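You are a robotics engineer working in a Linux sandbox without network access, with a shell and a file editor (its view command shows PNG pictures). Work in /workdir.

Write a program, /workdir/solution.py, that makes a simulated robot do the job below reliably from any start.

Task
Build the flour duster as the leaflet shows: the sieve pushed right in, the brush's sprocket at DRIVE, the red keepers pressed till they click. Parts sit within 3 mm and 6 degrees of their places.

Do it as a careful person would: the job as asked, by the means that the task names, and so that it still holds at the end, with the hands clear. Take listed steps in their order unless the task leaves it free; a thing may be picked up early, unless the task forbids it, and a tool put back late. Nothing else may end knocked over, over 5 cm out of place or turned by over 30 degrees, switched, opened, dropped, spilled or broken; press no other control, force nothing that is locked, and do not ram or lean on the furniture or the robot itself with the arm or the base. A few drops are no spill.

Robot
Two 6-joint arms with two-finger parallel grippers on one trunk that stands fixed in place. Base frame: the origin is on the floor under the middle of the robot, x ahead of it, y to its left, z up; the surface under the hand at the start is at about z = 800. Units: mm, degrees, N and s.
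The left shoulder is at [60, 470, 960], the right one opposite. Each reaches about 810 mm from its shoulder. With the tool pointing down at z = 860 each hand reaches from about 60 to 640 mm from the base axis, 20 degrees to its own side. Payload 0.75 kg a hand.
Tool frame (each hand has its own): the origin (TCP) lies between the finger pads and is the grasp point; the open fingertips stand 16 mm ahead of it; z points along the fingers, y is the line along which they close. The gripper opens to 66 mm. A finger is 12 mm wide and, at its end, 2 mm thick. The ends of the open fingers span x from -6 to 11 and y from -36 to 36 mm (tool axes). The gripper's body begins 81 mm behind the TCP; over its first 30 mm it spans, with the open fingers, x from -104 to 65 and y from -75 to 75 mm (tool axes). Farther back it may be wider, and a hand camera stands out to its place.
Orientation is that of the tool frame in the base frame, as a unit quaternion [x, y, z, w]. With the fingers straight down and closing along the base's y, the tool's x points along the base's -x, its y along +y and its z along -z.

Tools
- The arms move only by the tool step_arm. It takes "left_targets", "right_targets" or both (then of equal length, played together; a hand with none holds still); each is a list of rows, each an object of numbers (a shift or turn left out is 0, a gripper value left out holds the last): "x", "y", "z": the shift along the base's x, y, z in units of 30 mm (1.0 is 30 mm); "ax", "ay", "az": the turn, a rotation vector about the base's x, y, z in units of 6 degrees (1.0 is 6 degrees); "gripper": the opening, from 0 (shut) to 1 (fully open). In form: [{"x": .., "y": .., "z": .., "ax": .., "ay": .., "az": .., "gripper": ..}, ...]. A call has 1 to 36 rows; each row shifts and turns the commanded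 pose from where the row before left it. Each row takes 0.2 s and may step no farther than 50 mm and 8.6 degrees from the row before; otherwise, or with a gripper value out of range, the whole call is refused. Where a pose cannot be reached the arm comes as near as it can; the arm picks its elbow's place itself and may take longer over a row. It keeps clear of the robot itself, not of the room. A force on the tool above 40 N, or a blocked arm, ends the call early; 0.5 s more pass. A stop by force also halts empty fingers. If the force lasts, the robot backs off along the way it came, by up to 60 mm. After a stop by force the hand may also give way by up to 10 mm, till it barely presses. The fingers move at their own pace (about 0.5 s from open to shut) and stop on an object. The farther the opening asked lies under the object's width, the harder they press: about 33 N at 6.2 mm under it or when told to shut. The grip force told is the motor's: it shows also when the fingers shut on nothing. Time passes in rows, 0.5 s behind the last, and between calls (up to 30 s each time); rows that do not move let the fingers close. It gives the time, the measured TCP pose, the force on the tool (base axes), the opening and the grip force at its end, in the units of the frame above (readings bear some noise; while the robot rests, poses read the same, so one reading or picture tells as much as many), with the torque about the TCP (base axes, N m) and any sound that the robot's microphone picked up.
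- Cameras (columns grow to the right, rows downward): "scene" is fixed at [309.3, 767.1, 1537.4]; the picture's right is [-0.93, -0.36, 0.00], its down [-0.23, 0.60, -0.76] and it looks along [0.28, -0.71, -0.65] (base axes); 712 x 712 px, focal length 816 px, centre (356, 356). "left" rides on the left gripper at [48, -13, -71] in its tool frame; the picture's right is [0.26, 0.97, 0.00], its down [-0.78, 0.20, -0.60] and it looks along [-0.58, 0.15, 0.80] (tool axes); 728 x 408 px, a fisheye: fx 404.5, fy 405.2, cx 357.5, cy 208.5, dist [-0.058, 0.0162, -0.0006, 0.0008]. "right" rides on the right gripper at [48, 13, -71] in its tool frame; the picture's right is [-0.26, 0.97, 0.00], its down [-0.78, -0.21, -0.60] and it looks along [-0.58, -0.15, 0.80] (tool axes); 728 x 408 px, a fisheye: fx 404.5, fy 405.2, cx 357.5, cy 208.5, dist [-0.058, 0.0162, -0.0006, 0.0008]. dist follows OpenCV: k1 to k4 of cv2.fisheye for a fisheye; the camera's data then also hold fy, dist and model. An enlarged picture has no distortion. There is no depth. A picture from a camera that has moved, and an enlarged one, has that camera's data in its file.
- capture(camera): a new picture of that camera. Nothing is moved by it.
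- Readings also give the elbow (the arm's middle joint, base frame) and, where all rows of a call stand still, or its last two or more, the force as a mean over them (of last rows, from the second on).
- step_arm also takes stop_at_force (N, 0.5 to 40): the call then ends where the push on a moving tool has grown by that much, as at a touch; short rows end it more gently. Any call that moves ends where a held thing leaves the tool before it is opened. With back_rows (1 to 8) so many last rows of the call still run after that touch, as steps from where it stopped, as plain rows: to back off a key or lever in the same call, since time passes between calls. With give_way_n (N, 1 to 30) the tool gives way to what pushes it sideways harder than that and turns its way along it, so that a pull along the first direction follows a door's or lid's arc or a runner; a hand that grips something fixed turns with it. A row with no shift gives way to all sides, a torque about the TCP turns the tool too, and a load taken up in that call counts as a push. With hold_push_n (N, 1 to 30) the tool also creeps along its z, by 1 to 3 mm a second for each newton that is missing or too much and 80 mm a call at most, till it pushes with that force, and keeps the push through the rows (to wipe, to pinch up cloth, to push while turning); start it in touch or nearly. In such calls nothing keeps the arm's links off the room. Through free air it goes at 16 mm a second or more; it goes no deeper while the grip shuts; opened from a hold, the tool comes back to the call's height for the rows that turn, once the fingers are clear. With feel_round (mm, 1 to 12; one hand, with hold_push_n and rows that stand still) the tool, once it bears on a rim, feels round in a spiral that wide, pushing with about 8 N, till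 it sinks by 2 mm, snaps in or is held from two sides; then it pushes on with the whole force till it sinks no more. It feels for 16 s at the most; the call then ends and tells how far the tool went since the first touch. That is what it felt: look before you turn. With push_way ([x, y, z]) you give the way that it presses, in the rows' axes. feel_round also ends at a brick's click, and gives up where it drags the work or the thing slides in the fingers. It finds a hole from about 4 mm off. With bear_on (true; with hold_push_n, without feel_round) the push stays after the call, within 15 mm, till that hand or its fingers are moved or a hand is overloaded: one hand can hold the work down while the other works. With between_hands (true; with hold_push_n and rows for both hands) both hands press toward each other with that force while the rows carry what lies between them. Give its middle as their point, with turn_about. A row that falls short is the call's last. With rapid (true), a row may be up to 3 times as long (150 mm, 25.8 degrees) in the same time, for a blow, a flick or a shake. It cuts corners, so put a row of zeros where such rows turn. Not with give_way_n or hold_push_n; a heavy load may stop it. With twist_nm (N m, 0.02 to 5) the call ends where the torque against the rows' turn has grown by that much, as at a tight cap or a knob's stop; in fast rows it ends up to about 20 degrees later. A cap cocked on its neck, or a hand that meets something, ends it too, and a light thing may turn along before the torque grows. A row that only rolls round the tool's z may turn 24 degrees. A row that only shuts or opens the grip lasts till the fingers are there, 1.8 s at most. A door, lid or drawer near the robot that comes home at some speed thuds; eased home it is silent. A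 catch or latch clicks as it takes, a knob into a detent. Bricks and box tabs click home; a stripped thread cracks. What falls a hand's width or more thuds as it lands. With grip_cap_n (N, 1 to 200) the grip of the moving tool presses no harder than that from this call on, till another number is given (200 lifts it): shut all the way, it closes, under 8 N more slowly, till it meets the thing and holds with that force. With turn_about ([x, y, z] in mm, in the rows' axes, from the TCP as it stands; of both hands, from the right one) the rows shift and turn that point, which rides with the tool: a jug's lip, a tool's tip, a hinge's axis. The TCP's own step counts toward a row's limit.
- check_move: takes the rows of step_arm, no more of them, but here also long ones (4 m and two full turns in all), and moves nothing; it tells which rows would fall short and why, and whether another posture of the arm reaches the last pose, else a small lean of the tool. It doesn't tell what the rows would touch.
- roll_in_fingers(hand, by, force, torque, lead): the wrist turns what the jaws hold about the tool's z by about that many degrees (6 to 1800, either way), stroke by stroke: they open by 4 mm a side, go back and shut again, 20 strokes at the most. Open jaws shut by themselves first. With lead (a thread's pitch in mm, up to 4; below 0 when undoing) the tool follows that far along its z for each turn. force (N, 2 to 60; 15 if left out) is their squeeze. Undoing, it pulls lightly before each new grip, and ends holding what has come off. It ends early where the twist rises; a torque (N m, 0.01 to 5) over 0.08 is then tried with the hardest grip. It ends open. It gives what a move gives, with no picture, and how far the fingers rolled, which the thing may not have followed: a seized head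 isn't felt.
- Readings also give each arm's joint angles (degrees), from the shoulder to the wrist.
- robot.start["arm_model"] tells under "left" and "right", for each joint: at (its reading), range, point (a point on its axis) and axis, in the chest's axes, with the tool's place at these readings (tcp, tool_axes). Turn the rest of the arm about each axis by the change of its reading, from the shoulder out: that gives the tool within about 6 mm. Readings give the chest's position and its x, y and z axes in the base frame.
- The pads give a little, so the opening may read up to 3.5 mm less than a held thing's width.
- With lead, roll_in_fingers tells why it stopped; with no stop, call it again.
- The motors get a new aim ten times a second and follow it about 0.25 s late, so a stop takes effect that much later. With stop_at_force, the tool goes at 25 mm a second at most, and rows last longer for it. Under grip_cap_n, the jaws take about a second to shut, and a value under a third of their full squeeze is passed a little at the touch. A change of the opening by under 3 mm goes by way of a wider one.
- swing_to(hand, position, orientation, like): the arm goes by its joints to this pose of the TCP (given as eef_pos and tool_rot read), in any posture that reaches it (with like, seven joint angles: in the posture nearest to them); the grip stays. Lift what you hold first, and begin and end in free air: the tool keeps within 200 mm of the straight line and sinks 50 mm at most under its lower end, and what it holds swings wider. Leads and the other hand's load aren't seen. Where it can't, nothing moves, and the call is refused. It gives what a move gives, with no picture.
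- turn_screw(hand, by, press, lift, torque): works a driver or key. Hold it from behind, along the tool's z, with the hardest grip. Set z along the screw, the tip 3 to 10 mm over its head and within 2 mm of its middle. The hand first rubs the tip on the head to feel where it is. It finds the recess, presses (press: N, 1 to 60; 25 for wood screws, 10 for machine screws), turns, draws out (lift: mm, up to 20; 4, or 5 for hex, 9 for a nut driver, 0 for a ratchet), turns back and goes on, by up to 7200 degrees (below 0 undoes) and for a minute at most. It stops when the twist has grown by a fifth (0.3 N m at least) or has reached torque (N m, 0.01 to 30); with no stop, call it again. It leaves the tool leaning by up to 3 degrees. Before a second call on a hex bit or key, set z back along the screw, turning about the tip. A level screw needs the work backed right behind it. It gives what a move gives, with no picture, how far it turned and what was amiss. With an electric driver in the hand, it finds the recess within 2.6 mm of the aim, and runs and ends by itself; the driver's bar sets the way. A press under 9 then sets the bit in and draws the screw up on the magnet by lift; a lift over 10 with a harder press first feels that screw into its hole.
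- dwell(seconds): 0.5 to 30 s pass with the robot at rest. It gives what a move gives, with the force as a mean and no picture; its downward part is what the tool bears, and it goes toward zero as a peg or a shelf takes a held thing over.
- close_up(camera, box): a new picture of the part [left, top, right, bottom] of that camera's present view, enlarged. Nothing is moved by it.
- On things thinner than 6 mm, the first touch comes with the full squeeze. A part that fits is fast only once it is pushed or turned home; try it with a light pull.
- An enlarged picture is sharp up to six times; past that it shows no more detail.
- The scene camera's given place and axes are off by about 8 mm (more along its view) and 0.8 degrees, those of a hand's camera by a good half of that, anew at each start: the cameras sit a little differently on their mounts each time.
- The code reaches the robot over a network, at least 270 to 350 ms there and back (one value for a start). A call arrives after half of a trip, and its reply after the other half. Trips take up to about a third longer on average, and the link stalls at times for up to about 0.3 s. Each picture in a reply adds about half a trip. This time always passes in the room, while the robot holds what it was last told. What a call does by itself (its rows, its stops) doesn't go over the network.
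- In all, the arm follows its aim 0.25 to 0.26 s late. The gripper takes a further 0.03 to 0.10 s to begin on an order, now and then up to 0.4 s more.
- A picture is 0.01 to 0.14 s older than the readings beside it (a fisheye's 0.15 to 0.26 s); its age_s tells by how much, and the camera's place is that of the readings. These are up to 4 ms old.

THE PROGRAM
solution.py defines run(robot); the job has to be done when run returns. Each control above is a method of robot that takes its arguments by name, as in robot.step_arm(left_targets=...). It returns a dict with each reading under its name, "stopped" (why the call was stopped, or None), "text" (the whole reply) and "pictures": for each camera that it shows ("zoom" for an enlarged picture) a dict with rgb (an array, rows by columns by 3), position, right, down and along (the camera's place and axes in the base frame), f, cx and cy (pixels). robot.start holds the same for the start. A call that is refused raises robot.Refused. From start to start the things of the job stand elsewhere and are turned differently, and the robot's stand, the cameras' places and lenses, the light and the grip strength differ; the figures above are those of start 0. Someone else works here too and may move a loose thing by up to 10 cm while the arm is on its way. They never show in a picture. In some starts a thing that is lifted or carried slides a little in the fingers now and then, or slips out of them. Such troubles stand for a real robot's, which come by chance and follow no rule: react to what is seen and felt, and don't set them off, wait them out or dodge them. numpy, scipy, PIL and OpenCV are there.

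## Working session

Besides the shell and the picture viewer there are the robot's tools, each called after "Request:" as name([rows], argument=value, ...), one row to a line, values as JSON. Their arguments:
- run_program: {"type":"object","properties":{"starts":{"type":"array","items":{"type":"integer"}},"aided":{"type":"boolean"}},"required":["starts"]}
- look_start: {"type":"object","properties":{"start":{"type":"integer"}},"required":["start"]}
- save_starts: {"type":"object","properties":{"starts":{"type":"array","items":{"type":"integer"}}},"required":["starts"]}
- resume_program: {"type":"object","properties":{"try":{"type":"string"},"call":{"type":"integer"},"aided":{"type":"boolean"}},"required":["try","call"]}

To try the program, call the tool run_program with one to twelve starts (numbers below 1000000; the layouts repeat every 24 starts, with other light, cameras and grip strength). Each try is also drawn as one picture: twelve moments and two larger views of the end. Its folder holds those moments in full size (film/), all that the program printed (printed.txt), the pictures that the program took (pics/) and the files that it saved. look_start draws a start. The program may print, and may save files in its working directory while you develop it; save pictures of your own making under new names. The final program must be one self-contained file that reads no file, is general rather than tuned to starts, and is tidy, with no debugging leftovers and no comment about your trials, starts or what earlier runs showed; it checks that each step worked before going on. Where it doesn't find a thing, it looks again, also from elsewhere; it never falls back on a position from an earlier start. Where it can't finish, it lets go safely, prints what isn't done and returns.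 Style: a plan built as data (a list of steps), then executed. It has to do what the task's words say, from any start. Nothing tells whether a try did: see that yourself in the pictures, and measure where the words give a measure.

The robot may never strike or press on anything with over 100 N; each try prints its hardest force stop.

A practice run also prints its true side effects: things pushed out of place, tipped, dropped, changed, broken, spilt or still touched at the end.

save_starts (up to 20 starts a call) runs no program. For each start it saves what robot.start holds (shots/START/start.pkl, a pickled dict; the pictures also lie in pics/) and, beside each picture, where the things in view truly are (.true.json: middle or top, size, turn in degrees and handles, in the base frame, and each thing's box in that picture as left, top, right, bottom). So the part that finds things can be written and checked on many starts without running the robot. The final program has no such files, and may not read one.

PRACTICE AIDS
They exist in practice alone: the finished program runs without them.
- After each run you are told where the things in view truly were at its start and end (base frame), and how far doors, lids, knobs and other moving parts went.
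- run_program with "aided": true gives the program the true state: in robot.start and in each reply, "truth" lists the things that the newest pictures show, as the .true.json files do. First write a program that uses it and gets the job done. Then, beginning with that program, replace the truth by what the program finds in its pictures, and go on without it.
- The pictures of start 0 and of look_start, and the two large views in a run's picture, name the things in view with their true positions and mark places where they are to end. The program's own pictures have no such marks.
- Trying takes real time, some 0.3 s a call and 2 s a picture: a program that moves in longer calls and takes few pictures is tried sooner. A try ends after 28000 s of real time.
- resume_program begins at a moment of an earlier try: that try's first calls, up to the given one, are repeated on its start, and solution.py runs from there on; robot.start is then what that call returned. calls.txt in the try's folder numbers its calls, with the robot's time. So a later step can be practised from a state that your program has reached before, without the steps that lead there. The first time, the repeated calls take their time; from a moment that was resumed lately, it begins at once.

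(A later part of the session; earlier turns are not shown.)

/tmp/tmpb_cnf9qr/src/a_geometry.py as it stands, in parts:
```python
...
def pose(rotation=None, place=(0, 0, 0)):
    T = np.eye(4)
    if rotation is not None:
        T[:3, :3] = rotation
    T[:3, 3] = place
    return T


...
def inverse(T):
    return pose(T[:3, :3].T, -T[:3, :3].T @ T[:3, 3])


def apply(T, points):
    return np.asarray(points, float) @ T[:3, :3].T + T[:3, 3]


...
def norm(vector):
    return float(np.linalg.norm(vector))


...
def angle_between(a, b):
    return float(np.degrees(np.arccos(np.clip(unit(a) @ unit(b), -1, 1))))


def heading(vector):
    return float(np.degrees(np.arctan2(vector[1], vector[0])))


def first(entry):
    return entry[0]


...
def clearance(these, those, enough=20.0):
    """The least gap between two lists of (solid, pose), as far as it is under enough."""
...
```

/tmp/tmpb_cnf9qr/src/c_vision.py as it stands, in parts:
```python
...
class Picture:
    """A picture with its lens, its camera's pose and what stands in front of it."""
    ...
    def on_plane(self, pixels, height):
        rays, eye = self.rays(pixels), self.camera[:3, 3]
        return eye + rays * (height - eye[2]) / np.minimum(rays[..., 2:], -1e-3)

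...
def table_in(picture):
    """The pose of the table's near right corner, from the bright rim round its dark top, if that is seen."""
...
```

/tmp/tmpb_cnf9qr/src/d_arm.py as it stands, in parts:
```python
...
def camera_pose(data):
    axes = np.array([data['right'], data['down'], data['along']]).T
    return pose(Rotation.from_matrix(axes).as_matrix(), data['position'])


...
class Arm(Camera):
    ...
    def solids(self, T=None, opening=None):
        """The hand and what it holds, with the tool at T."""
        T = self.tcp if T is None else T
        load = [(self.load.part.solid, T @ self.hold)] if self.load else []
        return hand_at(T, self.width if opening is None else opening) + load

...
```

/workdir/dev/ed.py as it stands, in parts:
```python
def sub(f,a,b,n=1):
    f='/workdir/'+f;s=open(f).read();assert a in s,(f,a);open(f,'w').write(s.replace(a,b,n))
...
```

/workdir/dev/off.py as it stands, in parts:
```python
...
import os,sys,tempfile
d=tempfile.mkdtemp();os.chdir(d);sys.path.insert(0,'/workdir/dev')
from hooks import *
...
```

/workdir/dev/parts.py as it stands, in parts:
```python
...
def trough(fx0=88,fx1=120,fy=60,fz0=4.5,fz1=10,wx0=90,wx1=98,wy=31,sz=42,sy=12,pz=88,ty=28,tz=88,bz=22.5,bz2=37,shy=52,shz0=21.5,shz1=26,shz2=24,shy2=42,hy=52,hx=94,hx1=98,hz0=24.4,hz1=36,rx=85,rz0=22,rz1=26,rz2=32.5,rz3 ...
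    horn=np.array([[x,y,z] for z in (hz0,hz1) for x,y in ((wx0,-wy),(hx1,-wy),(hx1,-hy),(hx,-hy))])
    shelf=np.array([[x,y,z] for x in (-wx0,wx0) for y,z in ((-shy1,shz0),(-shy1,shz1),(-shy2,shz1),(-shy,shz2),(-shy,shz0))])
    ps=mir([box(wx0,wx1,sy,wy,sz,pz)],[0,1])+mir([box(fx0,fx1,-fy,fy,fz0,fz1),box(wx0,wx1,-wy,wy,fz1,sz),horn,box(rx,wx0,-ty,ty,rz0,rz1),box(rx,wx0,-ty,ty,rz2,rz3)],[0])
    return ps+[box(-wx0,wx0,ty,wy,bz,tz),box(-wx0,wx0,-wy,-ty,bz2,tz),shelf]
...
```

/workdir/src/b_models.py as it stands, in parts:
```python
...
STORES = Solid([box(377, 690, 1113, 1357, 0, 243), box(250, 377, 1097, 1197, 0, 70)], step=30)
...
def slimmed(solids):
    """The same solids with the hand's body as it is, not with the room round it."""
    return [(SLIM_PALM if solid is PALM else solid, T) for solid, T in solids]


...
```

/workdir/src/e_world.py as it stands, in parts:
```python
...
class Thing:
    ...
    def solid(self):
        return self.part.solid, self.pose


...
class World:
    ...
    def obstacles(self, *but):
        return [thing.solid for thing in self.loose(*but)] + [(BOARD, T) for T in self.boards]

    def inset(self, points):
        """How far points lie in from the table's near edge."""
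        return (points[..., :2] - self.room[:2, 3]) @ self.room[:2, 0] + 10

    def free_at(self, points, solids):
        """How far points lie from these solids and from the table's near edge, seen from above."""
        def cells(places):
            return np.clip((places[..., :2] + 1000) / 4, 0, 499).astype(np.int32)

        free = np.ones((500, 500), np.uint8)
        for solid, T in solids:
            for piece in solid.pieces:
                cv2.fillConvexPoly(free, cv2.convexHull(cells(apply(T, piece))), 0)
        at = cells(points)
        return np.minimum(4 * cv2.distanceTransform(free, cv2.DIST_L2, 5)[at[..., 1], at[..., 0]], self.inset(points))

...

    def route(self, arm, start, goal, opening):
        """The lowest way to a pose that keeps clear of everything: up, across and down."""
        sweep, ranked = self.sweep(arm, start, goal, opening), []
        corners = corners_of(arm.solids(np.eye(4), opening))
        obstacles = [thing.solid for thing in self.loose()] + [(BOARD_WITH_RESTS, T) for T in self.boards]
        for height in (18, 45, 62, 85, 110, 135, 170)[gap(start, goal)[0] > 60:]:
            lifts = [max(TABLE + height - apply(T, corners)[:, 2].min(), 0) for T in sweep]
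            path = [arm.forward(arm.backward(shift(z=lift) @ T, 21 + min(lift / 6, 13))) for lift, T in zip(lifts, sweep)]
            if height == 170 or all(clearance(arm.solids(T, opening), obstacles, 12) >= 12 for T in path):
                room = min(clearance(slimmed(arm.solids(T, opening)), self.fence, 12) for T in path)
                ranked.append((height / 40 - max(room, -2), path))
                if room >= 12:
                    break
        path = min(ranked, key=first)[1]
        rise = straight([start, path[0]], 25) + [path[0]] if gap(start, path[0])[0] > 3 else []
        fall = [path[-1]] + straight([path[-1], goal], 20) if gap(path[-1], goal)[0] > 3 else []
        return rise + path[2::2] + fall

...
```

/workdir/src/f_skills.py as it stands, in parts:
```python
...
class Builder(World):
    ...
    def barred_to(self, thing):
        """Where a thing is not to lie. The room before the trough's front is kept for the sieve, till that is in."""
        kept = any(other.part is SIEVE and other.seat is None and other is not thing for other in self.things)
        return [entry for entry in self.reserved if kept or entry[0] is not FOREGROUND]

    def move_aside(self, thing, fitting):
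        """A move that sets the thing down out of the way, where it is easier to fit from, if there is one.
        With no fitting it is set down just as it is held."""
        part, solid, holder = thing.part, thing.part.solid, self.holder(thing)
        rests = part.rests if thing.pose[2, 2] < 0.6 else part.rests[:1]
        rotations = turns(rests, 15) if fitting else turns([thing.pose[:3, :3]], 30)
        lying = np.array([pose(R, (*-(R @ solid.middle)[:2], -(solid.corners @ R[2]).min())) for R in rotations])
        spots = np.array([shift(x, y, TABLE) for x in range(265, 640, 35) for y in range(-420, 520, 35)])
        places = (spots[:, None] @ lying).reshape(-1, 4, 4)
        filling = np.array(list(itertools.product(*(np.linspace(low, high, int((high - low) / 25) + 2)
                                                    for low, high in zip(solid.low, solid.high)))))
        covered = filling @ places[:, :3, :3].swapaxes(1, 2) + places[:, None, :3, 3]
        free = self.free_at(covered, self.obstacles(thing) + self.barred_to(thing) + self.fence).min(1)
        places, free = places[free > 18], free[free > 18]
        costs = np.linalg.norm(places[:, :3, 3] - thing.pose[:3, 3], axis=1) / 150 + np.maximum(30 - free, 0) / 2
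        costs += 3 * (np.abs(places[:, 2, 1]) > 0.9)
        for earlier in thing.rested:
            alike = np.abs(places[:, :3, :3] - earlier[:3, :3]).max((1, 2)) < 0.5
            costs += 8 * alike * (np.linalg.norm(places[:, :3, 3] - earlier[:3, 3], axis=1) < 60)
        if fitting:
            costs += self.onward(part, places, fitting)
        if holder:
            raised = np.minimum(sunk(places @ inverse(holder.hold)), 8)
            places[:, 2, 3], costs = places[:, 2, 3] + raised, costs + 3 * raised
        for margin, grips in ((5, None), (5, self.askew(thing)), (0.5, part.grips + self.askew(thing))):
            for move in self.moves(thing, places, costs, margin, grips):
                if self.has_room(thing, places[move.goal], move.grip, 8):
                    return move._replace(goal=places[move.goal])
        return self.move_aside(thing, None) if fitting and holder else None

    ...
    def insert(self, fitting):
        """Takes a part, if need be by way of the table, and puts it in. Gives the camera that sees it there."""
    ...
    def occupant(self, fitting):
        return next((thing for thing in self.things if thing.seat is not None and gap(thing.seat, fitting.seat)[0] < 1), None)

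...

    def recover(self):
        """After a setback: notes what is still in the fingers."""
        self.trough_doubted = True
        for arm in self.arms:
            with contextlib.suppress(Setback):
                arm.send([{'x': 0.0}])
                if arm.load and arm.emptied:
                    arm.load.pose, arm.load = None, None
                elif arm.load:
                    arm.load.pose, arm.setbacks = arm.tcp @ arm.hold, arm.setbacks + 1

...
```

Request:
run_program(starts=[43,31])

```text
start 43: the program ran to its end; ended at 619 s after 267 calls; force stops 0; side effects: none; picture: runs/032_start43/film.png
truly, at the start (base frame, mm): flour duster trough middle [470.0, -84.0, 844.0], turned 163.0 degrees; sieve drawer middle [697.0, 144.0, 822.0], turned -92.0 degrees; shaft bearing middle [351.0, 298.0, 809.0], turned -112.0 degrees; shaft bearing middle [488.0, 249.0, 808.0], turned 2.0 degrees; brush roller middle [528.0, -354.0, 833.0], turned -100.0 degrees; duster lid middle [696.0, -461.0, 824.0], turned -81.0 degrees; bearing keeper middle [411.0, 236.0, 813.0], turned -123.0 degrees; bearing keeper middle [390.0, 53.0, 813.0], turned -55.0 degrees; green fittings board middle [602.0, -363.0, 818.0], turned -100.0 degrees
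truly, at the end (base frame, mm): flour duster trough middle [375.0, 51.0, 844.0], turned -144.0 degrees; sieve drawer middle [360.0, 70.0, 837.0], turned -144.0 degrees; shaft bearing middle [451.0, 107.0, 851.0], turned -144.0 degrees; shaft bearing middle [300.0, -5.0, 851.0], turned 36.0 degrees; brush roller middle [372.0, 48.0, 856.0], turned -143.0 degrees; duster lid middle [375.0, 51.0, 896.0], turned 36.0 degrees; bearing keeper middle [300.0, -5.0, 874.0], turned -143.0 degrees; bearing keeper middle [451.0, 107.0, 874.0], turned -144.0 degrees
truly, parts that move: dial turns from 0 (shut) to 355 (open) degrees: 0 at the start, 0 to 0 on the way, 0 at the end
The flour duster is built.

start 31: the program ran to its end; ended at 1128 s after 535 calls; force stops 0; side effects: timer was pushed out of place; picture: runs/032_start31/film.png
truly, at the start (base frame, mm): flour duster trough middle [430.0, -90.0, 844.0], turned 4.0 degrees; sieve drawer middle [743.0, 261.0, 824.0], turned 20.0 degrees; shaft bearing middle [550.0, 178.0, 817.0], turned -12.0 degrees; shaft bearing middle [459.0, 25.0, 809.0], turned 128.0 degrees; brush roller middle [566.0, -364.0, 833.0], turned -90.0 degrees; duster lid middle [437.0, -285.0, 816.0], turned 96.0 degrees; bearing keeper middle [396.0, 135.0, 813.0], turned -32.0 degrees; bearing keeper middle [452.0, 201.0, 813.0], turned -8.0 degrees; green parts board middle [640.0, 220.0, 808.0], turned -90.0 degrees
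truly, at the end (base frame, mm): flour duster trough middle [390.0, 18.0, 844.0], turned -141.0 degrees; sieve drawer middle [375.0, 36.0, 837.0], turned -141.0 degrees; shaft bearing middle [317.0, -41.0, 851.0], turned 38.0 degrees; shaft bearing middle [464.0, 76.0, 851.0], turned 39.0 degrees; brush roller middle [387.0, 14.0, 856.0], turned -141.0 degrees; duster lid middle [437.0, -285.0, 816.0], turned 96.0 degrees; bearing keeper middle [408.0, 247.0, 813.0], turned 62.0 degrees; bearing keeper middle [400.0, 173.0, 813.0], turned 3.0 degrees
truly, parts that move: dial turns from 0 (shut) to 355 (open) degrees: 0 at the start, 0 to 0.1 on the way, 0.1 at the end
push the sieve in: the sieve has shifted in the fingers
push the sieve in: the left arm did not get there: stopped in row 15 (left hand): the held thing left the tool; the commanded pose is now the measured one
lay the brush in: the right arm did not get there: stopped in row 5 (right hand): the held thing left the tool; the commanded pose is now the measured one
lay the brush in: the brush is nowhere to be seen
lay the brush in: the brush is nowhere to be seen
lay the brush in: the brush is nowhere to be seen
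lay the brush in: the brush is nowhere to be seen
lay the brush in: the brush is nowhere to be seen
lay the brush in: the brush is nowhere to be seen
lay the brush in: the brush is nowhere to be seen
Not done: lay the brush in, click in the keeper opposite DRIVE, click in the keeper at DRIVE, check that the sieve is still right in, put the lid on, take the hands away
```

View /workdir/runs/032_start31/film.png

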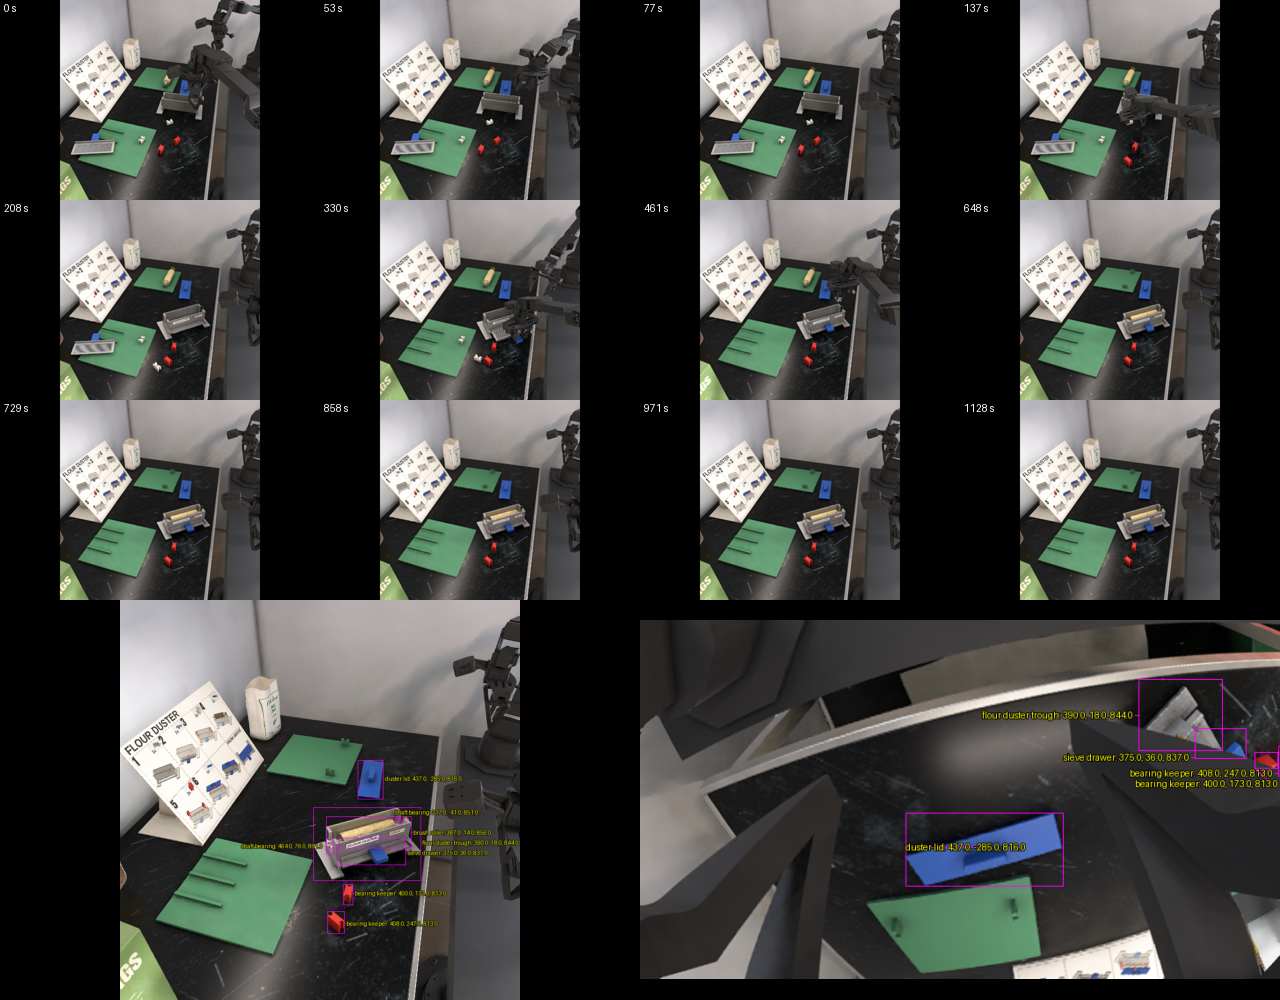

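```bash
cd /workdir/runs/032_start31; ls; ls pics | wc -l; grep -n "left the tool" calls.txt | cut -c1-200; head -5 calls.txt | cut -c1-200
```

```text
calls.txt
film
film.png
pics
printed.txt
solution.py
464
1 3.0 s step_arm
2 3.3 s capture
3 6.9 s step_arm
4 7.2 s capture
5 10.5 s step_arm
```

```bash
cd /workdir/runs/032_start31; ls film; ls pics | grep png | tr '\n' ' ' | cut -c1-2500; sed -n 60,150p calls.txt | awk '{printf "%s:%s:%s ", $1,$2,substr($4,1,4)}'
```

```text
00_0s.png
01_53s.png
02_77s.png
03_137s.png
04_208s.png
05_330s.png
06_461s.png
07_648s.png
08_729s.png
09_858s.png
10_971s.png
11_1128s.png
000_left.png 000_right.png 000_scene.png 002_left.png 005_right.png 009_scene.png 010_zoom.png 011_zoom.png 014_zoom.png 017_zoom.png 019_zoom.png 022_zoom.png 026_right.png 029_zoom.png 032_zoom.png 035_zoom.png 038_scene.png 039_scene.png 040_scene.png 041_zoom.png 042_zoom.png 043_zoom.png 044_zoom.png 046_zoom.png 047_zoom.png 049_zoom.png 052_zoom.png 055_zoom.png 064_zoom.png 072_zoom.png 075_zoom.png 082_zoom.png 092_right.png 108_zoom.png 112_zoom.png 114_left.png 126_left.png 130_zoom.png 134_left.png 142_zoom.png 144_left.png 154_zoom.png 156_scene.png 157_zoom.png 159_zoom.png 161_left.png 172_zoom.png 177_zoom.png 182_zoom.png 186_zoom.png 188_zoom.png 191_zoom.png 198_zoom.png 206_zoom.png 208_zoom.png 215_zoom.png 230_zoom.png 232_zoom.png 234_zoom.png 243_zoom.png 255_zoom.png 259_zoom.png 261_right.png 268_zoom.png 271_zoom.png 275_zoom.png 278_zoom.png 285_zoom.png 287_scene.png 288_zoom.png 289_zoom.png 291_left.png 292_zoom.png 295_right.png 296_zoom.png 298_right.png 301_left.png 302_zoom.png 304_left.png 305_zoom.png 306_zoom.png 308_zoom.png 310_left.png 311_zoom.png 312_zoom.png 315_right.png 316_zoom.png 319_left.png 320_zoom.png 324_right.png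 328_zoom.png 330_scene.png 331_zoom.png 332_zoom.png 334_left.png 335_zoom.png 338_right.png 339_zoom.png 340_zoom.png 342_right.png 343_zoom.png 346_left.png 347_zoom.png 349_left.png 350_zoom.png 351_zoom.png 354_left.png 355_zoom.png 356_zoom.png 359_right.png 360_zoom.png 363_left.png 364_zoom.png 367_right.png 372_zoom.png 374_scene.png 375_zoom.png 376_zoom.png 378_left.png 379_zoom.png 380_zoom.png 383_right.png 384_zoom.png 386_right.png 389_left.png 390_zoom.png 392_left.png 393_zoom.png 394_zoom.png 395_zoom.png 398_left.png 399_zoom.png 400_zoom.png 401_zoom.png 404_right.png 405_zoom.png 408_left.png 409_zoom.png 412_right.png 416_zoom.png 419_scene.png 420_zoom.png 421_zoom.png 423_left.png 424_zoom.png 427_right.png 428_zoom.png 430_right.png 433_left.png 434_zoom.png 436_left.png 437_zoom.png 438_zoom.png 439_zoom.png 441_left.png 442_zoom.png 443_zoom.png 447_right.png 448_zoom.png 451_left.png 452_zoom.png 455_right.png 459_zoom.png 461_scene.png 462_zoom.png 463_zoom.png 465_left.png 466_zoom.png 469_right.png 470_zoom.png 471_zoom.png 473_right.png 476_left.png 477_zoom.png 479_left.png 480_zoom.png 481_zoom.png 483_left.png 484_zoom.png 485_zoom.png 489_right.png 490_zoom.png 493_left.png 494_zoom.png 497_right.png 501_zoom.png 503_scene.png 504_zoom.png 505_zoom.png 507_le
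60:142.7:step 61:144.1:step 62:149.7:step 63:150.1:clos 64:152.6:step 65:154.2:step 66:155.4:step 67:156.8:step 68:158.4:step 69:166.3:step 70:172.9:step 71:173.2:capt 72:175.7:step 73:177.7:step 74:179.4:step 75:180.7:step 76:181.9:step 77:183.6:step 78:190.8:step 79:192.5:step 80:193.9:step 81:195.1:step 82:196.7:step 83:198.3:step 84:202.4:step 85:202.7:clos 86:208.2:step 87:212.3:step 88:212.6:clos 89:219.2:step 90:219.5:capt 91:221.5:step 92:222.8:step 93:224.4:step 94:225.6:step 95:226.8:step 96:228.1:step 97:229.5:step 98:238.1:step 99:241.3:step 100:241.7:capt 101:243.3:step 102:244.4:step 103:247.2:step 104:247.5:clos 105:251.7:step 106:257.7:step 107:258.0:capt 108:259.9:step 109:261.3:step 110:262.5:step 111:263.8:step 112:265.4:step 113:268.5:step 114:268.9:clos 115:274.5:step 116:274.8:capt 117:276.7:step 118:278.3:step 119:280.0:step 120:281.5:step 121:285.2:step 122:286.3:step 123:287.3:step 124:289.8:step 125:290.1:clos 126:294.7:step 127:295.0:capt 128:295.6:clos 129:299.6:step 130:299.9:clos 131:305.1:step 132:305.5:capt 133:307.3:step 134:308.6:step 135:310.2:step 136:311.4:step 137:312.7:step 138:313.9:step 139:315.4:step 140:320.4:step 141:324.0:step 142:324.4:clos 143:327.9:step 144:329.7:step 145:332.4:step 146:332.7:clos 147:337.8:step 148:339.0:step 149:340.2:step 150:342.2:step 
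```

```bash
cd /workdir/runs/032_start31; python ../../mont.py /workdir/v/a.png 4 400 pics/000_left.png pics/114_left.png pics/126_left.png pics/134_left.png pics/144_left.png pics/161_left.png pics/291_left.png pics/301_left.png pics/304_left.png pics/310_left.png pics/349_left.png pics/392_left.png; cat ../../mont.py | head -20; cat /workdir/shots/7/*.true.json 2>/dev/null | head -0; ls /workdir/shots/7 /workdir/shots/7/pics
```

```text
import sys,cv2,numpy as np
def mont(files,out,cols=3,size=None):
    ims=[cv2.imread(f) if isinstance(f,str) else f for f in files]
    if size: ims=[cv2.resize(i,(size,int(i.shape[0]*size/i.shape[1])),interpolation=cv2.INTER_AREA) for i in ims]
    h=max(i.shape[0] for i in ims);w=max(i.shape[1] for i in ims)
    rows=(len(ims)+cols-1)//cols
    o=np.zeros((rows*h,cols*w,3),np.uint8)
    for k,i in enumerate(ims):
        o[k//cols*h:k//cols*h+i.shape[0],k%cols*w:k%cols*w+i.shape[1]]=i
    cv2.imwrite(out,o)
if __name__=='__main__':
    mont(sys.argv[4:],sys.argv[1],int(sys.argv[2]),int(sys.argv[3]) or None)
/workdir/shots/7:
pics
start.pkl

/workdir/shots/7/pics:
000_left.json
000_left.png
000_left.true.json
000_right.json
000_right.png
000_right.true.json
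000_scene.json
000_scene.png
000_scene.true.json
```

View /workdir/v/a.png

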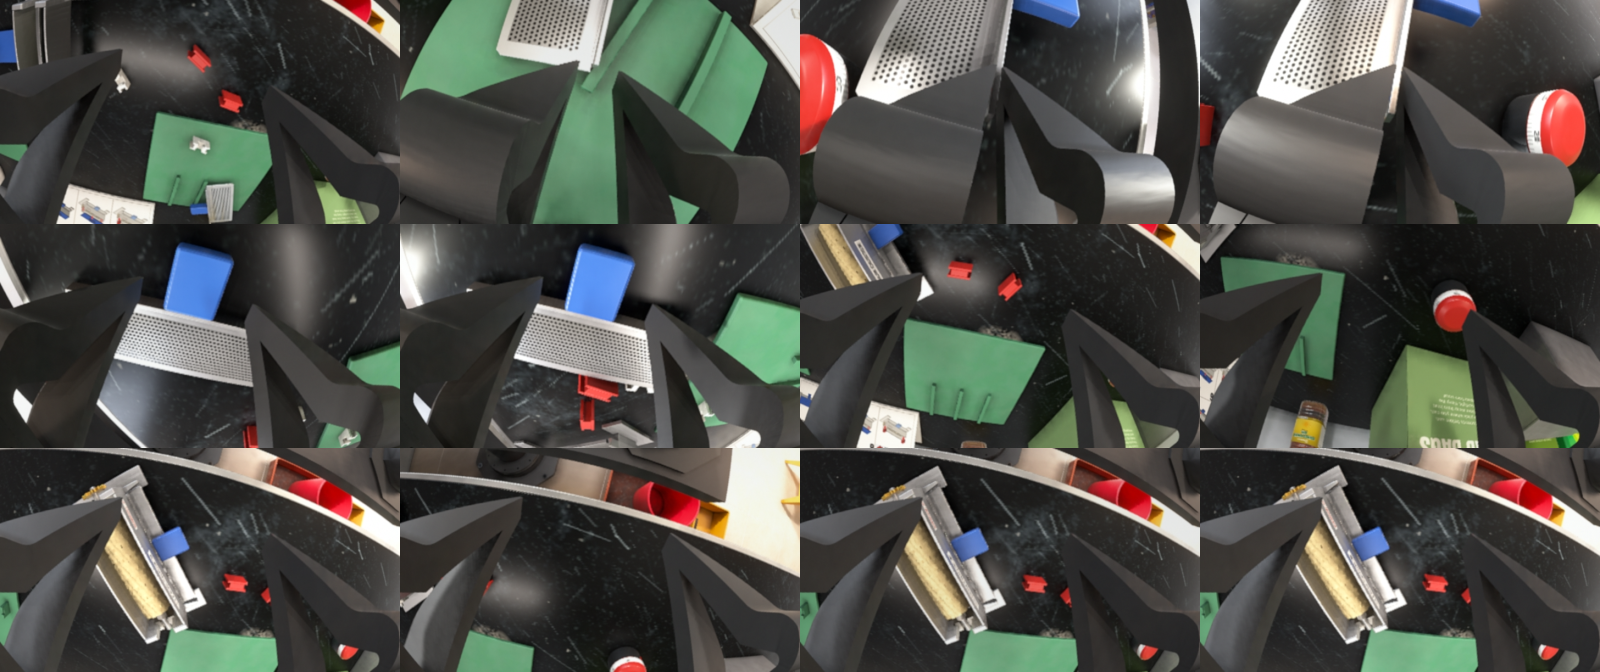

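```bash
cd /workdir; cat > /tmp/t1.py <<'EOF'
import sys,json; sys.path.insert(0,'/workdir/src')
from g_main import *
np.set_printoptions(precision=1,suppress=True,linewidth=200)
def load(run,n):
    p='/workdir/runs/%s/pics/%s'%(run,n);d=json.load(open(p+'.json'));d=d.get('camera',d) if 'position' not in d else d
    d['rgb']=cv2.imread(p+'.png')[:,:,::-1];return Picture(d,camera_pose(d)),d
P,d=load('032_start31','038_scene');print({k:v for k,v in d.items() if k!='rgb'})
room=table_in(P);print('room',room[:3,3],heading(room[:,0]));print(apply(room,STORES.pieces[1])[::2],apply(room,STORES.pieces[0])[::2])
for n,px in (('126_left',(10,190)),('134_left',(655,230)),('301_left',(462,160)),('310_left',(412,385))):
    P,d=load('032_start31',n);print(n,'cam',P.camera[:3,3],P.camera[:3,2],'timer',P.on_plane(np.array(px),850))
EOF
python /tmp/t1.py; python mont.py v/a.png 2 728 runs/032_start31/pics/{126_left,130_zoom,134_left,301_left}.png
```

```text
{'position': [300.9, 675.8, 1476.6], 'right': [-0.9598, -0.2806, 0.0], 'down': [-0.1726, 0.5905, -0.7883], 'along': [0.2212, -0.7567, -0.6152], 'f': 666.6, 'cx': 356.0, 'cy': 356.0, 'age_s': 0.076}
room [ 225.7 -649.9  800. ] -0.599999999999973
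[[487.2 444.4 800. ]
 [488.2 544.4 800. ]
 [614.2 443.1 800. ]
 [615.2 543.1 800. ]] [[614.3 459.1 800. ]
 [616.9 703.1 800. ]
 [927.3 455.8 800. ]
 [929.9 699.8 800. ]]
126_left cam [414.3 509.5 942. ] [-0.2 -0.  -1. ] timer [487.8 518.5 850. ]
134_left cam [445.9 370.6 959.7] [ 0.   0.2 -1. ] timer [507.  524.8 850. ]
301_left cam [ 349.9  391.7 1112. ] [ 0.6  0.2 -0.7] timer [506.7 523.2 850. ]
310_left cam [ 261.1  369.2 1137.3] [ 0.2  0.2 -1. ] timer [479.1 512.3 850. ]
```

View /workdir/v/a.png

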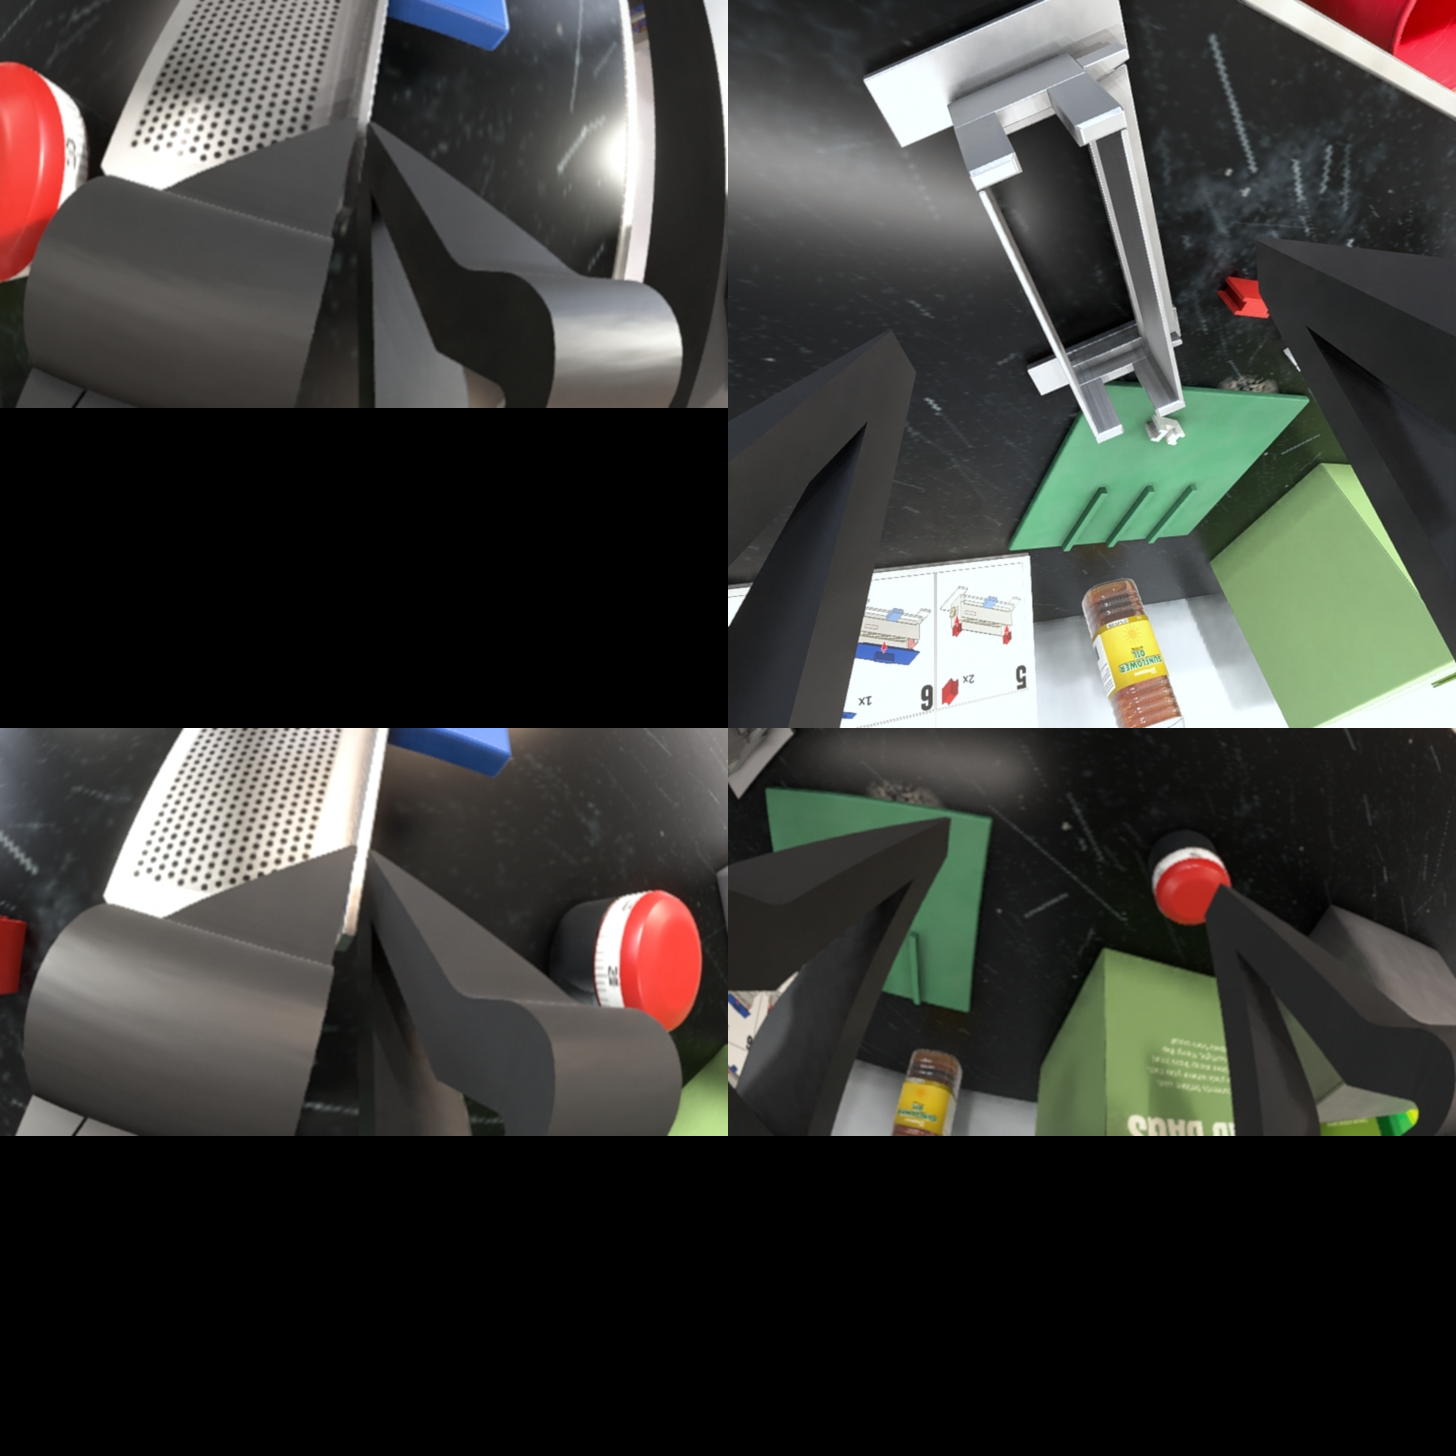

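```bash
cd /workdir/runs; for d in 029_* 030_* 031_*; do if grep -q "take sieve.* w3 " $d/trace.txt; then echo == $d; grep -A7 "take sieve.* w3 " $d/trace.txt | grep -v "push lag\|reach" | cut -c1-170; grep "hold sieve" $d/trace.txt | head -3| cut -c1-170; fi; done
```

```text
== 030_start12
[74 198s] take sieve left w3 pad [72.  -8.8 12. ] tilt 22 q [-28.  46.  65.  12.  49. -31.]
[76 202s] refine sieve edges 0.58 rating 1.86 (684.0 203.0 9.3 y176.8 t0.2) moved 0.5 0.4 err [-3.   1.   1.3] y-0 tilt 0
[80 209s]   took w 2.3
[81 210s] set_down sieve (404.9 385.0 -0.5 y-90.0 t0.0) q [ -35.   26.  105.   21.   64. -137.]
[83 216s] hold sieve True 0.72 w2.3 moved [-0.5 -0.3  1.3 -0.   0.6 -0.3] err [-3.   3.6 -0.6] y0 tilt 3
[83 216s] hold sieve True 0.72 w2.3 moved [-0.5 -0.3  1.3 -0.   0.6 -0.3] err [-3.   3.6 -0.6] y0 tilt 3
[99 249s] hold sieve True 0.54 w31.2 moved [-0.3 -1.  -2.1  0.5  1.2 -0.1] err [-3.5 -0.8  0.6] y1 tilt 2
== 030_start7
[93 254s] take sieve left w3 pad [-72.   -8.8  12. ] tilt 37 q [-30.  56.  50.  35.  54. 113.]
[95 263s] refine sieve edges 0.59 rating 0.98 (738.3 257.0 16.5 y20.6 t3.2) moved 2.5 3.6 err [-3.8 -4.4 -0.5] y1 tilt 0
[102 273s]   took w 2.5
[103 274s] set_down sieve (404.9 420.0 -0.5 y-90.0 t0.0) q [ 24.  24. 116. -38.  63. -41.]
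[104 279s] OUT OF REACH row 19 (row 19: the arm is stretched; short by 8.0 mm and 3.0 degrees)
[113 307s] hold sieve True 0.49 w2.5 moved [  3.1   1.3   1.8   1.1 -10.7   1.7] err [-5.8 -1.6 -1.2] y-1 tilt 10
[120 321s] hold sieve True 0.53 w2.4 moved [-0.3 -0.5 -0.  -0.9  0.1 -1.3] err [-4.4 -0.9 -1.6] y0 tilt 10
[137 357s] hold sieve True 0.47 w31.4 moved [ 1.1  0.4 -2.  -0.   1.  -0.2] err [-3.3 -1.7  1.2] y0 tilt 1
== 030_start8
[55 160s] take sieve left w3 pad [-72.   -8.8  12. ] tilt 22 q [-17.  46.  63.  15.  53. -40.]
[57 164s] refine sieve edges 0.65 rating 1.09 (718.8 360.5 18.0 y15.7 t0.4) moved 0.8 0.2 err [ 2.9 -0.5  1. ] y-0 tilt 0
[60 169s]   took w 2.6
[61 171s] set_down sieve (369.9 385.0 -0.5 y-90.0 t0.0) q [ 12.  12. 129. -30.  48. 124.]
[63 178s] hold sieve True 0.67 w2.6 moved [ 0.8 -1.3  0.8 -0.   0.8  0.1] err [ 0.9 -0.8 -0.5] y-0 tilt 3
[63 178s] hold sieve True 0.67 w2.6 moved [ 0.8 -1.3  0.8 -0.   0.8  0.1] err [ 0.9 -0.8 -0.5] y-0 tilt 3
[79 210s] hold sieve True 0.60 w31.4 moved [-0.3 -1.3  0.9  0.   0.4 -0.1] err [ 1.  -2.2 -0.2] y-0 tilt 1
== 031_start23
[65 159s] take sieve left w3 pad [72.  -8.8 12. ] tilt 22 q [ -5.  45.  66.  -2.  47. -17.]
[67 162s] refine sieve edges 0.56 rating 1.85 (739.8 412.1 13.4 y-168.8 t7.9) moved 0.7 0.4 err [-0.2  3.   0.3] y0 tilt 8
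[71 169s]   took w 2.6
[72 170s] set_down sieve (404.9 490.0 -0.5 y-90.0 t0.0) q [ -21.   19.  117.   26.   55. -128.]
[74 176s] hold sieve True 0.67 w2.6 moved [-0.3  0.2  0.5 -0.5  0.5 -0. ] err [-1.7  2.5 -0.4] y-0 tilt 3
[74 176s] hold sieve True 0.67 w2.6 moved [-0.3  0.2  0.5 -0.5  0.5 -0. ] err [-1.7  2.5 -0.4] y-0 tilt 3
[93 212s] hold sieve True 0.49 w31.4 moved [ 0.3 -1.6  0.8  0.6  0.7  0.1] err [-0.9 -1.5 -0.5] y0 tilt 1
== 031_start7
[91 219s] take sieve left w3 pad [-72.   -8.8  12. ] tilt 37 q [-30.  56.  50.  35.  53. 114.]
[93 228s] refine sieve edges 0.60 rating 1.00 (737.9 256.5 16.7 y20.6 t2.6) moved 2.7 3.2 err [-4.1 -4.8 -0.3] y1 tilt 0
[101 239s]   took w 2.7
[102 241s] set_down sieve (404.9 420.0 -0.5 y-90.0 t0.0) q [ 24.  24. 116. -39.  63. -40.]
[103 245s] OUT OF REACH row 16 (row 16: the arm is stretched; short by 16.0 mm and 6.0 degrees)
[134 317s] hold sieve True 0.51 w31.5 moved [ 1.1 -0.6 -1.7 -0.1  0.9 -0.5] err [-3.1 -3.4  2.3] y0 tilt 1
```

```bash
cd /workdir/runs; ls | sed 's/_.*//' | uniq -c | tail -14 | tr '\n' ' '; for d in 02[0-9]_* 03[01]_*; do grep -B1 "STOPPED.*left the tool" $d/trace.txt | grep -v "^--" | cut -c1-110 | sed "s/^/$d /"; done | grep -v STOPPED
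```

```text
      1 018       1 019       1 020       1 021       1 022       1 023       1 024      12 025       2 027      12 028       2 029      12 030       8 031       2 032 027_start22 [66 168s] set_down sieve (405.0 420.0 -0.5 y-120.0 t0.0) q [ 18.  40.  90. -28.  87. 148.]
028_start5 [143 337s] insert sieve q [-52.  30.  87.  -0.  62.   2.]
028_start8 [162 394s] insert brush q [ 62.  45.  61. -13.  56.  33.]
029_start4 [154 378s] insert sieve q [-54.  32.  84.   0.  64.   2.]
030_start10 [231 549s] insert lid q [ 47.  47.  54.  38.  72. -83.]
030_start10 [273 664s] set_down lid (335.0 -210.0 0.0 y-105.0 t0.0) q [  31.   32.   93.   25.   83. -142.]
031_start19 [300 597s] set_down sieve (368.9 455.0 8.4 y-86.9 t9.5) q [ -3.   9. 128.  -1.  53.  -6.]
031_start7 [107 250s] set_down sieve (404.9 455.0 -0.5 y-90.0 t0.0) q [ 29.  26. 113. -36.  67. -39.]
```

```bash
cd /workdir/runs; for d in 028_start5 028_start8 029_start4 030_start10; do echo == $d; grep -A9 "STOPPED.*left the tool" $d/trace.txt | grep -v "PRINT\|ray" | cut -c1-150 | head -8; done; cat ../dev/mv.py
```

```text
== 028_start5
[144 342s] STOPPED stopped in row 17 (left hand): the held thing left the tool; the commanded pose is now the measured one
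[148 347s] spot trough left 1.69 (379.9 48.1 -0.4 y-144.4 t0.1) err [-3.9 -0.8 -0.4] y-0 tilt 0 1.5s
[151 351s] spot sieve scene 2.01 (310.8 164.2 2.5 y-147.3 t0.6) err [-4.2  2.2  2.5] y-0 tilt 0 1.1s
[153 356s] spot sieve left 1.99 (309.9 161.1 0.1 y-147.2 t0.5) err [-5.1 -0.8  0.1] y-0 tilt 0 1.1s
[153 356s] take sieve left w32 pad [  0. -38.   9.] tilt 1 q [-50.  17. 117.   0.  45.   7.]
[155 361s] refine sieve edges 0.55 rating 1.89 (310.2 160.8 -0.1 y-147.1 t0.2) moved 0.4 0.3 err [-4.9 -1.1 -0.1] y-0 tilt 0
[157 364s]   reach 1 [0.3 1.  0.5] (2,)
[158 366s]   push lag [ 2.2 -2.3  1.7] F [0.5, -0.3, 3.3] w 48.2
== 028_start8
[163 398s] STOPPED stopped in row 17 (right hand): the held thing left the tool; the commanded pose is now the measured one
[168 406s] spot trough left 2.03 (378.8 52.0 -0.8 y-146.0 t0.5) err [ 2.2 -0.1 -0.8] y-0 tilt 0 1.4s
[171 411s] spot brush scene 1.83 (752.6 -108.2 30.4 y-75.2 t1.1) err [-4.1 10.  10.3] y1 tilt 70 1.6s
[173 418s] spot brush right 1.89 (759.3 -118.9 22.0 y104.3 t0.1) err [0. 9. 2.] y-180 tilt 70 1.0s
[177 424s] spot brush right 2.14 (759.0 -118.5 22.1 y-75.0 t0.3) err [ 2.3 -0.3  2.1] y1 tilt 70 1.0s
[181 430s] spot brush right 2.15 (759.0 -118.8 22.1 y-75.6 t0.1) err [ 2.2 -0.7  2.1] y0 tilt 70 1.1s
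== 029_start4
[155 380s] STOPPED stopped in row 8 (left hand): the held thing left the tool; the commanded pose is now the measured one
[159 385s] spot trough left 1.70 (377.0 36.2 1.6 y-146.3 t0.4) err [ 3.2 -3.6  1.6] y-1 tilt 0 1.6s
[162 389s] spot sieve scene 2.06 (369.4 319.8 -0.6 y-179.5 t0.7) err [ 5.4 -5.2 -0.6] y-1 tilt 0 1.3s
[164 395s] spot sieve left 2.04 (371.1 322.4 1.6 y-179.8 t0.5) err [ 7.1 -2.6  1.6] y-1 tilt 0 1.2s
[164 395s] take sieve left w32 pad [  0. -38.   9.] tilt 1 q [-20.  13. 123.  -0.  44.  70.]
[166 401s] refine sieve edges 0.54 rating 1.88 (370.7 321.4 -0.9 y-179.6 t0.6) moved 2.7 1.0 err [ 6.7 -3.5 -0.9] y-1 tilt 0
[168 404s]   push lag [-0.1 -0.1  1.7] F [2.1, -1.3, 2.0] w 48.0
[169 406s]   took w 31.4
== 030_start10
[232 552s] STOPPED stopped in row 9 (right hand): the held thing left the tool; the commanded pose is now the measured one
[237 560s] spot trough left 2.07 (373.6 43.8 -0.6 y-149.9 t0.1) err [ 7.7  0.8 -0.6] y0 tilt 0 1.4s
[240 565s] spot lid scene 1.67 (662.9 -253.9 -3.8 y142.2 t1.1) err [ 14.8 -12.6 -11.8] y1 tilt 0 1.2s
[242 571s] spot lid right 1.88 (655.4 -238.4 9.7 y141.4 t0.9) err [7.7 2.7 1.7] y0 tilt 0 0.7s
[242 571s] take lid right w54 pad [ 0.  0. 22.] tilt 37 q [ 14.  47.  66.  33.  41. -57.]
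[244 574s] refine lid edges 0.35 rating 1.30 (656.8 -239.4 10.4 y141.8 t0.5) moved 1.8 0.5 err [8.9 1.7 2.4] y1 tilt 0
[246 578s]   push lag [ 1.3 -0.1  0.6] F [-10.7, -2.9, 1.7] w 65.8
[248 581s]   reach 2 [-0.1 -0.9  0.2] (1.3, 2)
import pickle,sys,numpy as np
def moves(d):
    f=open('/workdir/runs/%s/moves.pkl'%d,'rb');o=[]
    while True:
        try:o.append(pickle.load(f))
        except EOFError: return o
if __name__=='__main__':
    a,b=int(sys.argv[2]),int(sys.argv[3])
    for n,name,k,r in moves(sys.argv[1]):
        if a<=n<=b and name=='step_arm':
            h='left' if 'left_targets' in k else 'right';rows=k[h+'_targets']
            d=np.sum([[x.get(c,0) for c in('x','y','z','ax','ay','az')] for x in rows],0)*[30,30,30,6,6,6]
            print(n,h[0],len(rows),d.round(1),r[h+'_eef_pos'],'F',r[h+'_contact_force'],'M',r[h+'_torque'],'w',r[h+'_width'],r['stopped'] or '',*[(q,v) for q,v in r.items() if 'sound' in q])
```

```bash
cd /workdir; cat > /tmp/e1.py <<'EOF'
import sys; sys.path.insert(0,'/workdir/dev')
from ed import *
sub('src/e_world.py','''                room = min(clearance(slimmed(arm.solids(T, opening)), self.fence, 12) for T in path)
                ranked.append((height / 40 - max(room, -2), path))
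                if room >= 12:
                    break
''','''                tight = max(self.crowds_fence(arm.solids(T, opening)) for T in path)
                ranked.append((tight + height / 40, path))
                if tight <= 0:
                    break
''')
sub('src/e_world.py','''    def route(self''','''    def crowds_fence(self, solids):
        """By how much a hand comes too near the stores; its load needs more room, as it may swing in the fingers."""
        hand, load = slimmed(solids[:3]), solids[3:]
        swing = 12 + sum(0.35 * solid.radius for solid, _ in load)
        return 12 - max(clearance(hand, self.fence, 12), -2) + swing - max(clearance(load, self.fence, swing), -2)

    def route(self''')
sub('src/f_skills.py','''        places, free = places[free > 18], free[free > 18]
        costs = np.linalg.norm(places[:, :3, 3] - thing.pose[:3, 3], axis=1) / 150 + np.maximum(30 - free, 0) / 2
''','''        places, covered, free = places[free > 18], covered[free > 18], free[free > 18]
        costs = np.linalg.norm(places[:, :3, 3] - thing.pose[:3, 3], axis=1) / 150 + np.maximum(30 - free, 0) / 2
        costs += np.maximum(90 - self.free_at(covered, self.fence).min(1), 0) / 12
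''')
sub('src/f_skills.py','''        free = self.free_at(covered, self.obstacles(thing) + self.barred_to(thing) + self.fence).min(1)
''','''        taken = self.obstacles(thing) + self.barred_to(thing) + self.fence
        free = np.minimum(self.free_at(covered, taken), self.inset(covered)).min(1)
''')
sub('src/e_world.py','''        """How far points lie from these solids and from the table's near edge, seen from above."""''','''        """How far points lie from these solids, seen from above."""''')
sub('src/e_world.py','''        return np.minimum(4 * cv2.distanceTransform(free, cv2.DIST_L2, 5)[at[..., 1], at[..., 0]], self.inset(points))''','''        return 4 * cv2.distanceTransform(free, cv2.DIST_L2, 5)[at[..., 1], at[..., 0]]''')
sub('src/f_skills.py','''                    arm.load.pose, arm.load = None, None
''','''                    self.lose(arm)
''')
sub('src/f_skills.py','''    def recover(self):''','''    def lose(self, arm):
        """Notes that a hand is empty. A part that has fallen right over its place is looked for there first."""
        thing, fell = arm.load, inverse(self.trough.pose) @ arm.tcp @ arm.hold
        due = next((fitting for fitting in self.fittings if not self.occupant(fitting)), self.fittings[-1])
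        thing.pose, arm.load = None, None
        for seat in [due.seat @ twin for twin in thing.part.twins if due.part is thing.part]:
            if norm((fell - seat)[:2, 3]) < 0.3 * thing.part.solid.radius and angle_between(fell[:3, 0], seat[:3, 0]) < 20:
                thing.seat, thing.pose = seat, self.trough.pose @ seat

    def recover(self):''')
EOF
python /tmp/e1.py; grep -n "free_at" src/*.py; cat dev/t37.py; cat dev/why.py
```

```text
src/e_world.py:62:    def free_at(self, points, solids):
src/f_skills.py:123:        free = np.minimum(self.free_at(covered, taken), self.inset(covered)).min(1)
src/f_skills.py:126:        costs += np.maximum(90 - self.free_at(covered, self.fence).min(1), 0) / 12
from t30 import *
for run,i,name,T in (('030_start0',5,'sieve',flat(744.2,361.2,815.1,-127.8)),('030_start9',5,'sieve',None),('030_start9',5,'sieve',flat(615,105,799.5,90)),('028_start6',12,'lid',None),('028_start16',12,'lid',None),('030_start10',12,'lid',None)):
    job=ckr(run,i);print(run);t=[t for t in job.things if t.name==name][0]
    if T is not None:
        if run=='030_start0': t.pose[:3,3]=T[:3,3]
        else: t.pose=T
    tryit(job,t,i)
from mv import moves as mvs
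job=ck('030_start10',12);M={n:(name,k,r) for n,name,k,r in mvs('030_start10')}
L,R=job.arms;L.read(M[258][2]);R.read(M[258][2]);t=job.things[1];R.load=t;t.pose=job.trough.pose@shift(z=110);R.hold=inverse(R.tcp)@t.pose
t0=time.time()
print([(T[:3,3].round().tolist(),job.gets_past(L,T)) for _,T in itertools.islice(job.viewpoints(job.trough,[L],t.middle-Z*30,290,75),16)],time.time()-t0)
from off import *
def why(job,thing,top=14):
    print(thing.name,where(thing.pose),'up',thing.pose[2,:3].round(2).tolist())
    out=[]
    for arm in job.arms:
        for g in thing.part.grips:
            T=thing.pose@g.pose;s=arm.strain(T)
            if s<np.inf:
                hand=hand_at(T,g.opening)
                out.append((float(s)+g.cost,arm.name,g.width,apply(g.pose,PAD).round(),round(angle_between(T[:3,2],-Z)),'low %.1f self %.1f board %.1f fence %.1f'%(corners_of(hand)[:,2].min()-800,clearance(hand,[thing.solid],5),clearance(hand,[(BOARD,S) for S in job.boards],5),clearance(hand,job.fence,5)),[(o.name,round(c,1)) for o in job.loose(thing) for c in [clearance(hand,[o.solid],6)] if c<6],arm.backward(T).round()))
    print(len(out),'reachable')
    for o in sorted(out,key=first)[:top]: print('%.1f'%o[0],*o[1:])
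if __name__=='__main__':
    job=ckr(sys.argv[1],int(sys.argv[2]))
    print([where(b) for b in job.boards],job.fence[0][1][:3,3],where(job.trough.pose))
    for t in job.things: print(t.name,where(t.pose),t.seat is not None)
    for t in job.things:
        if t.name==sys.argv[3] and t.seat is None: why(job,t)
```

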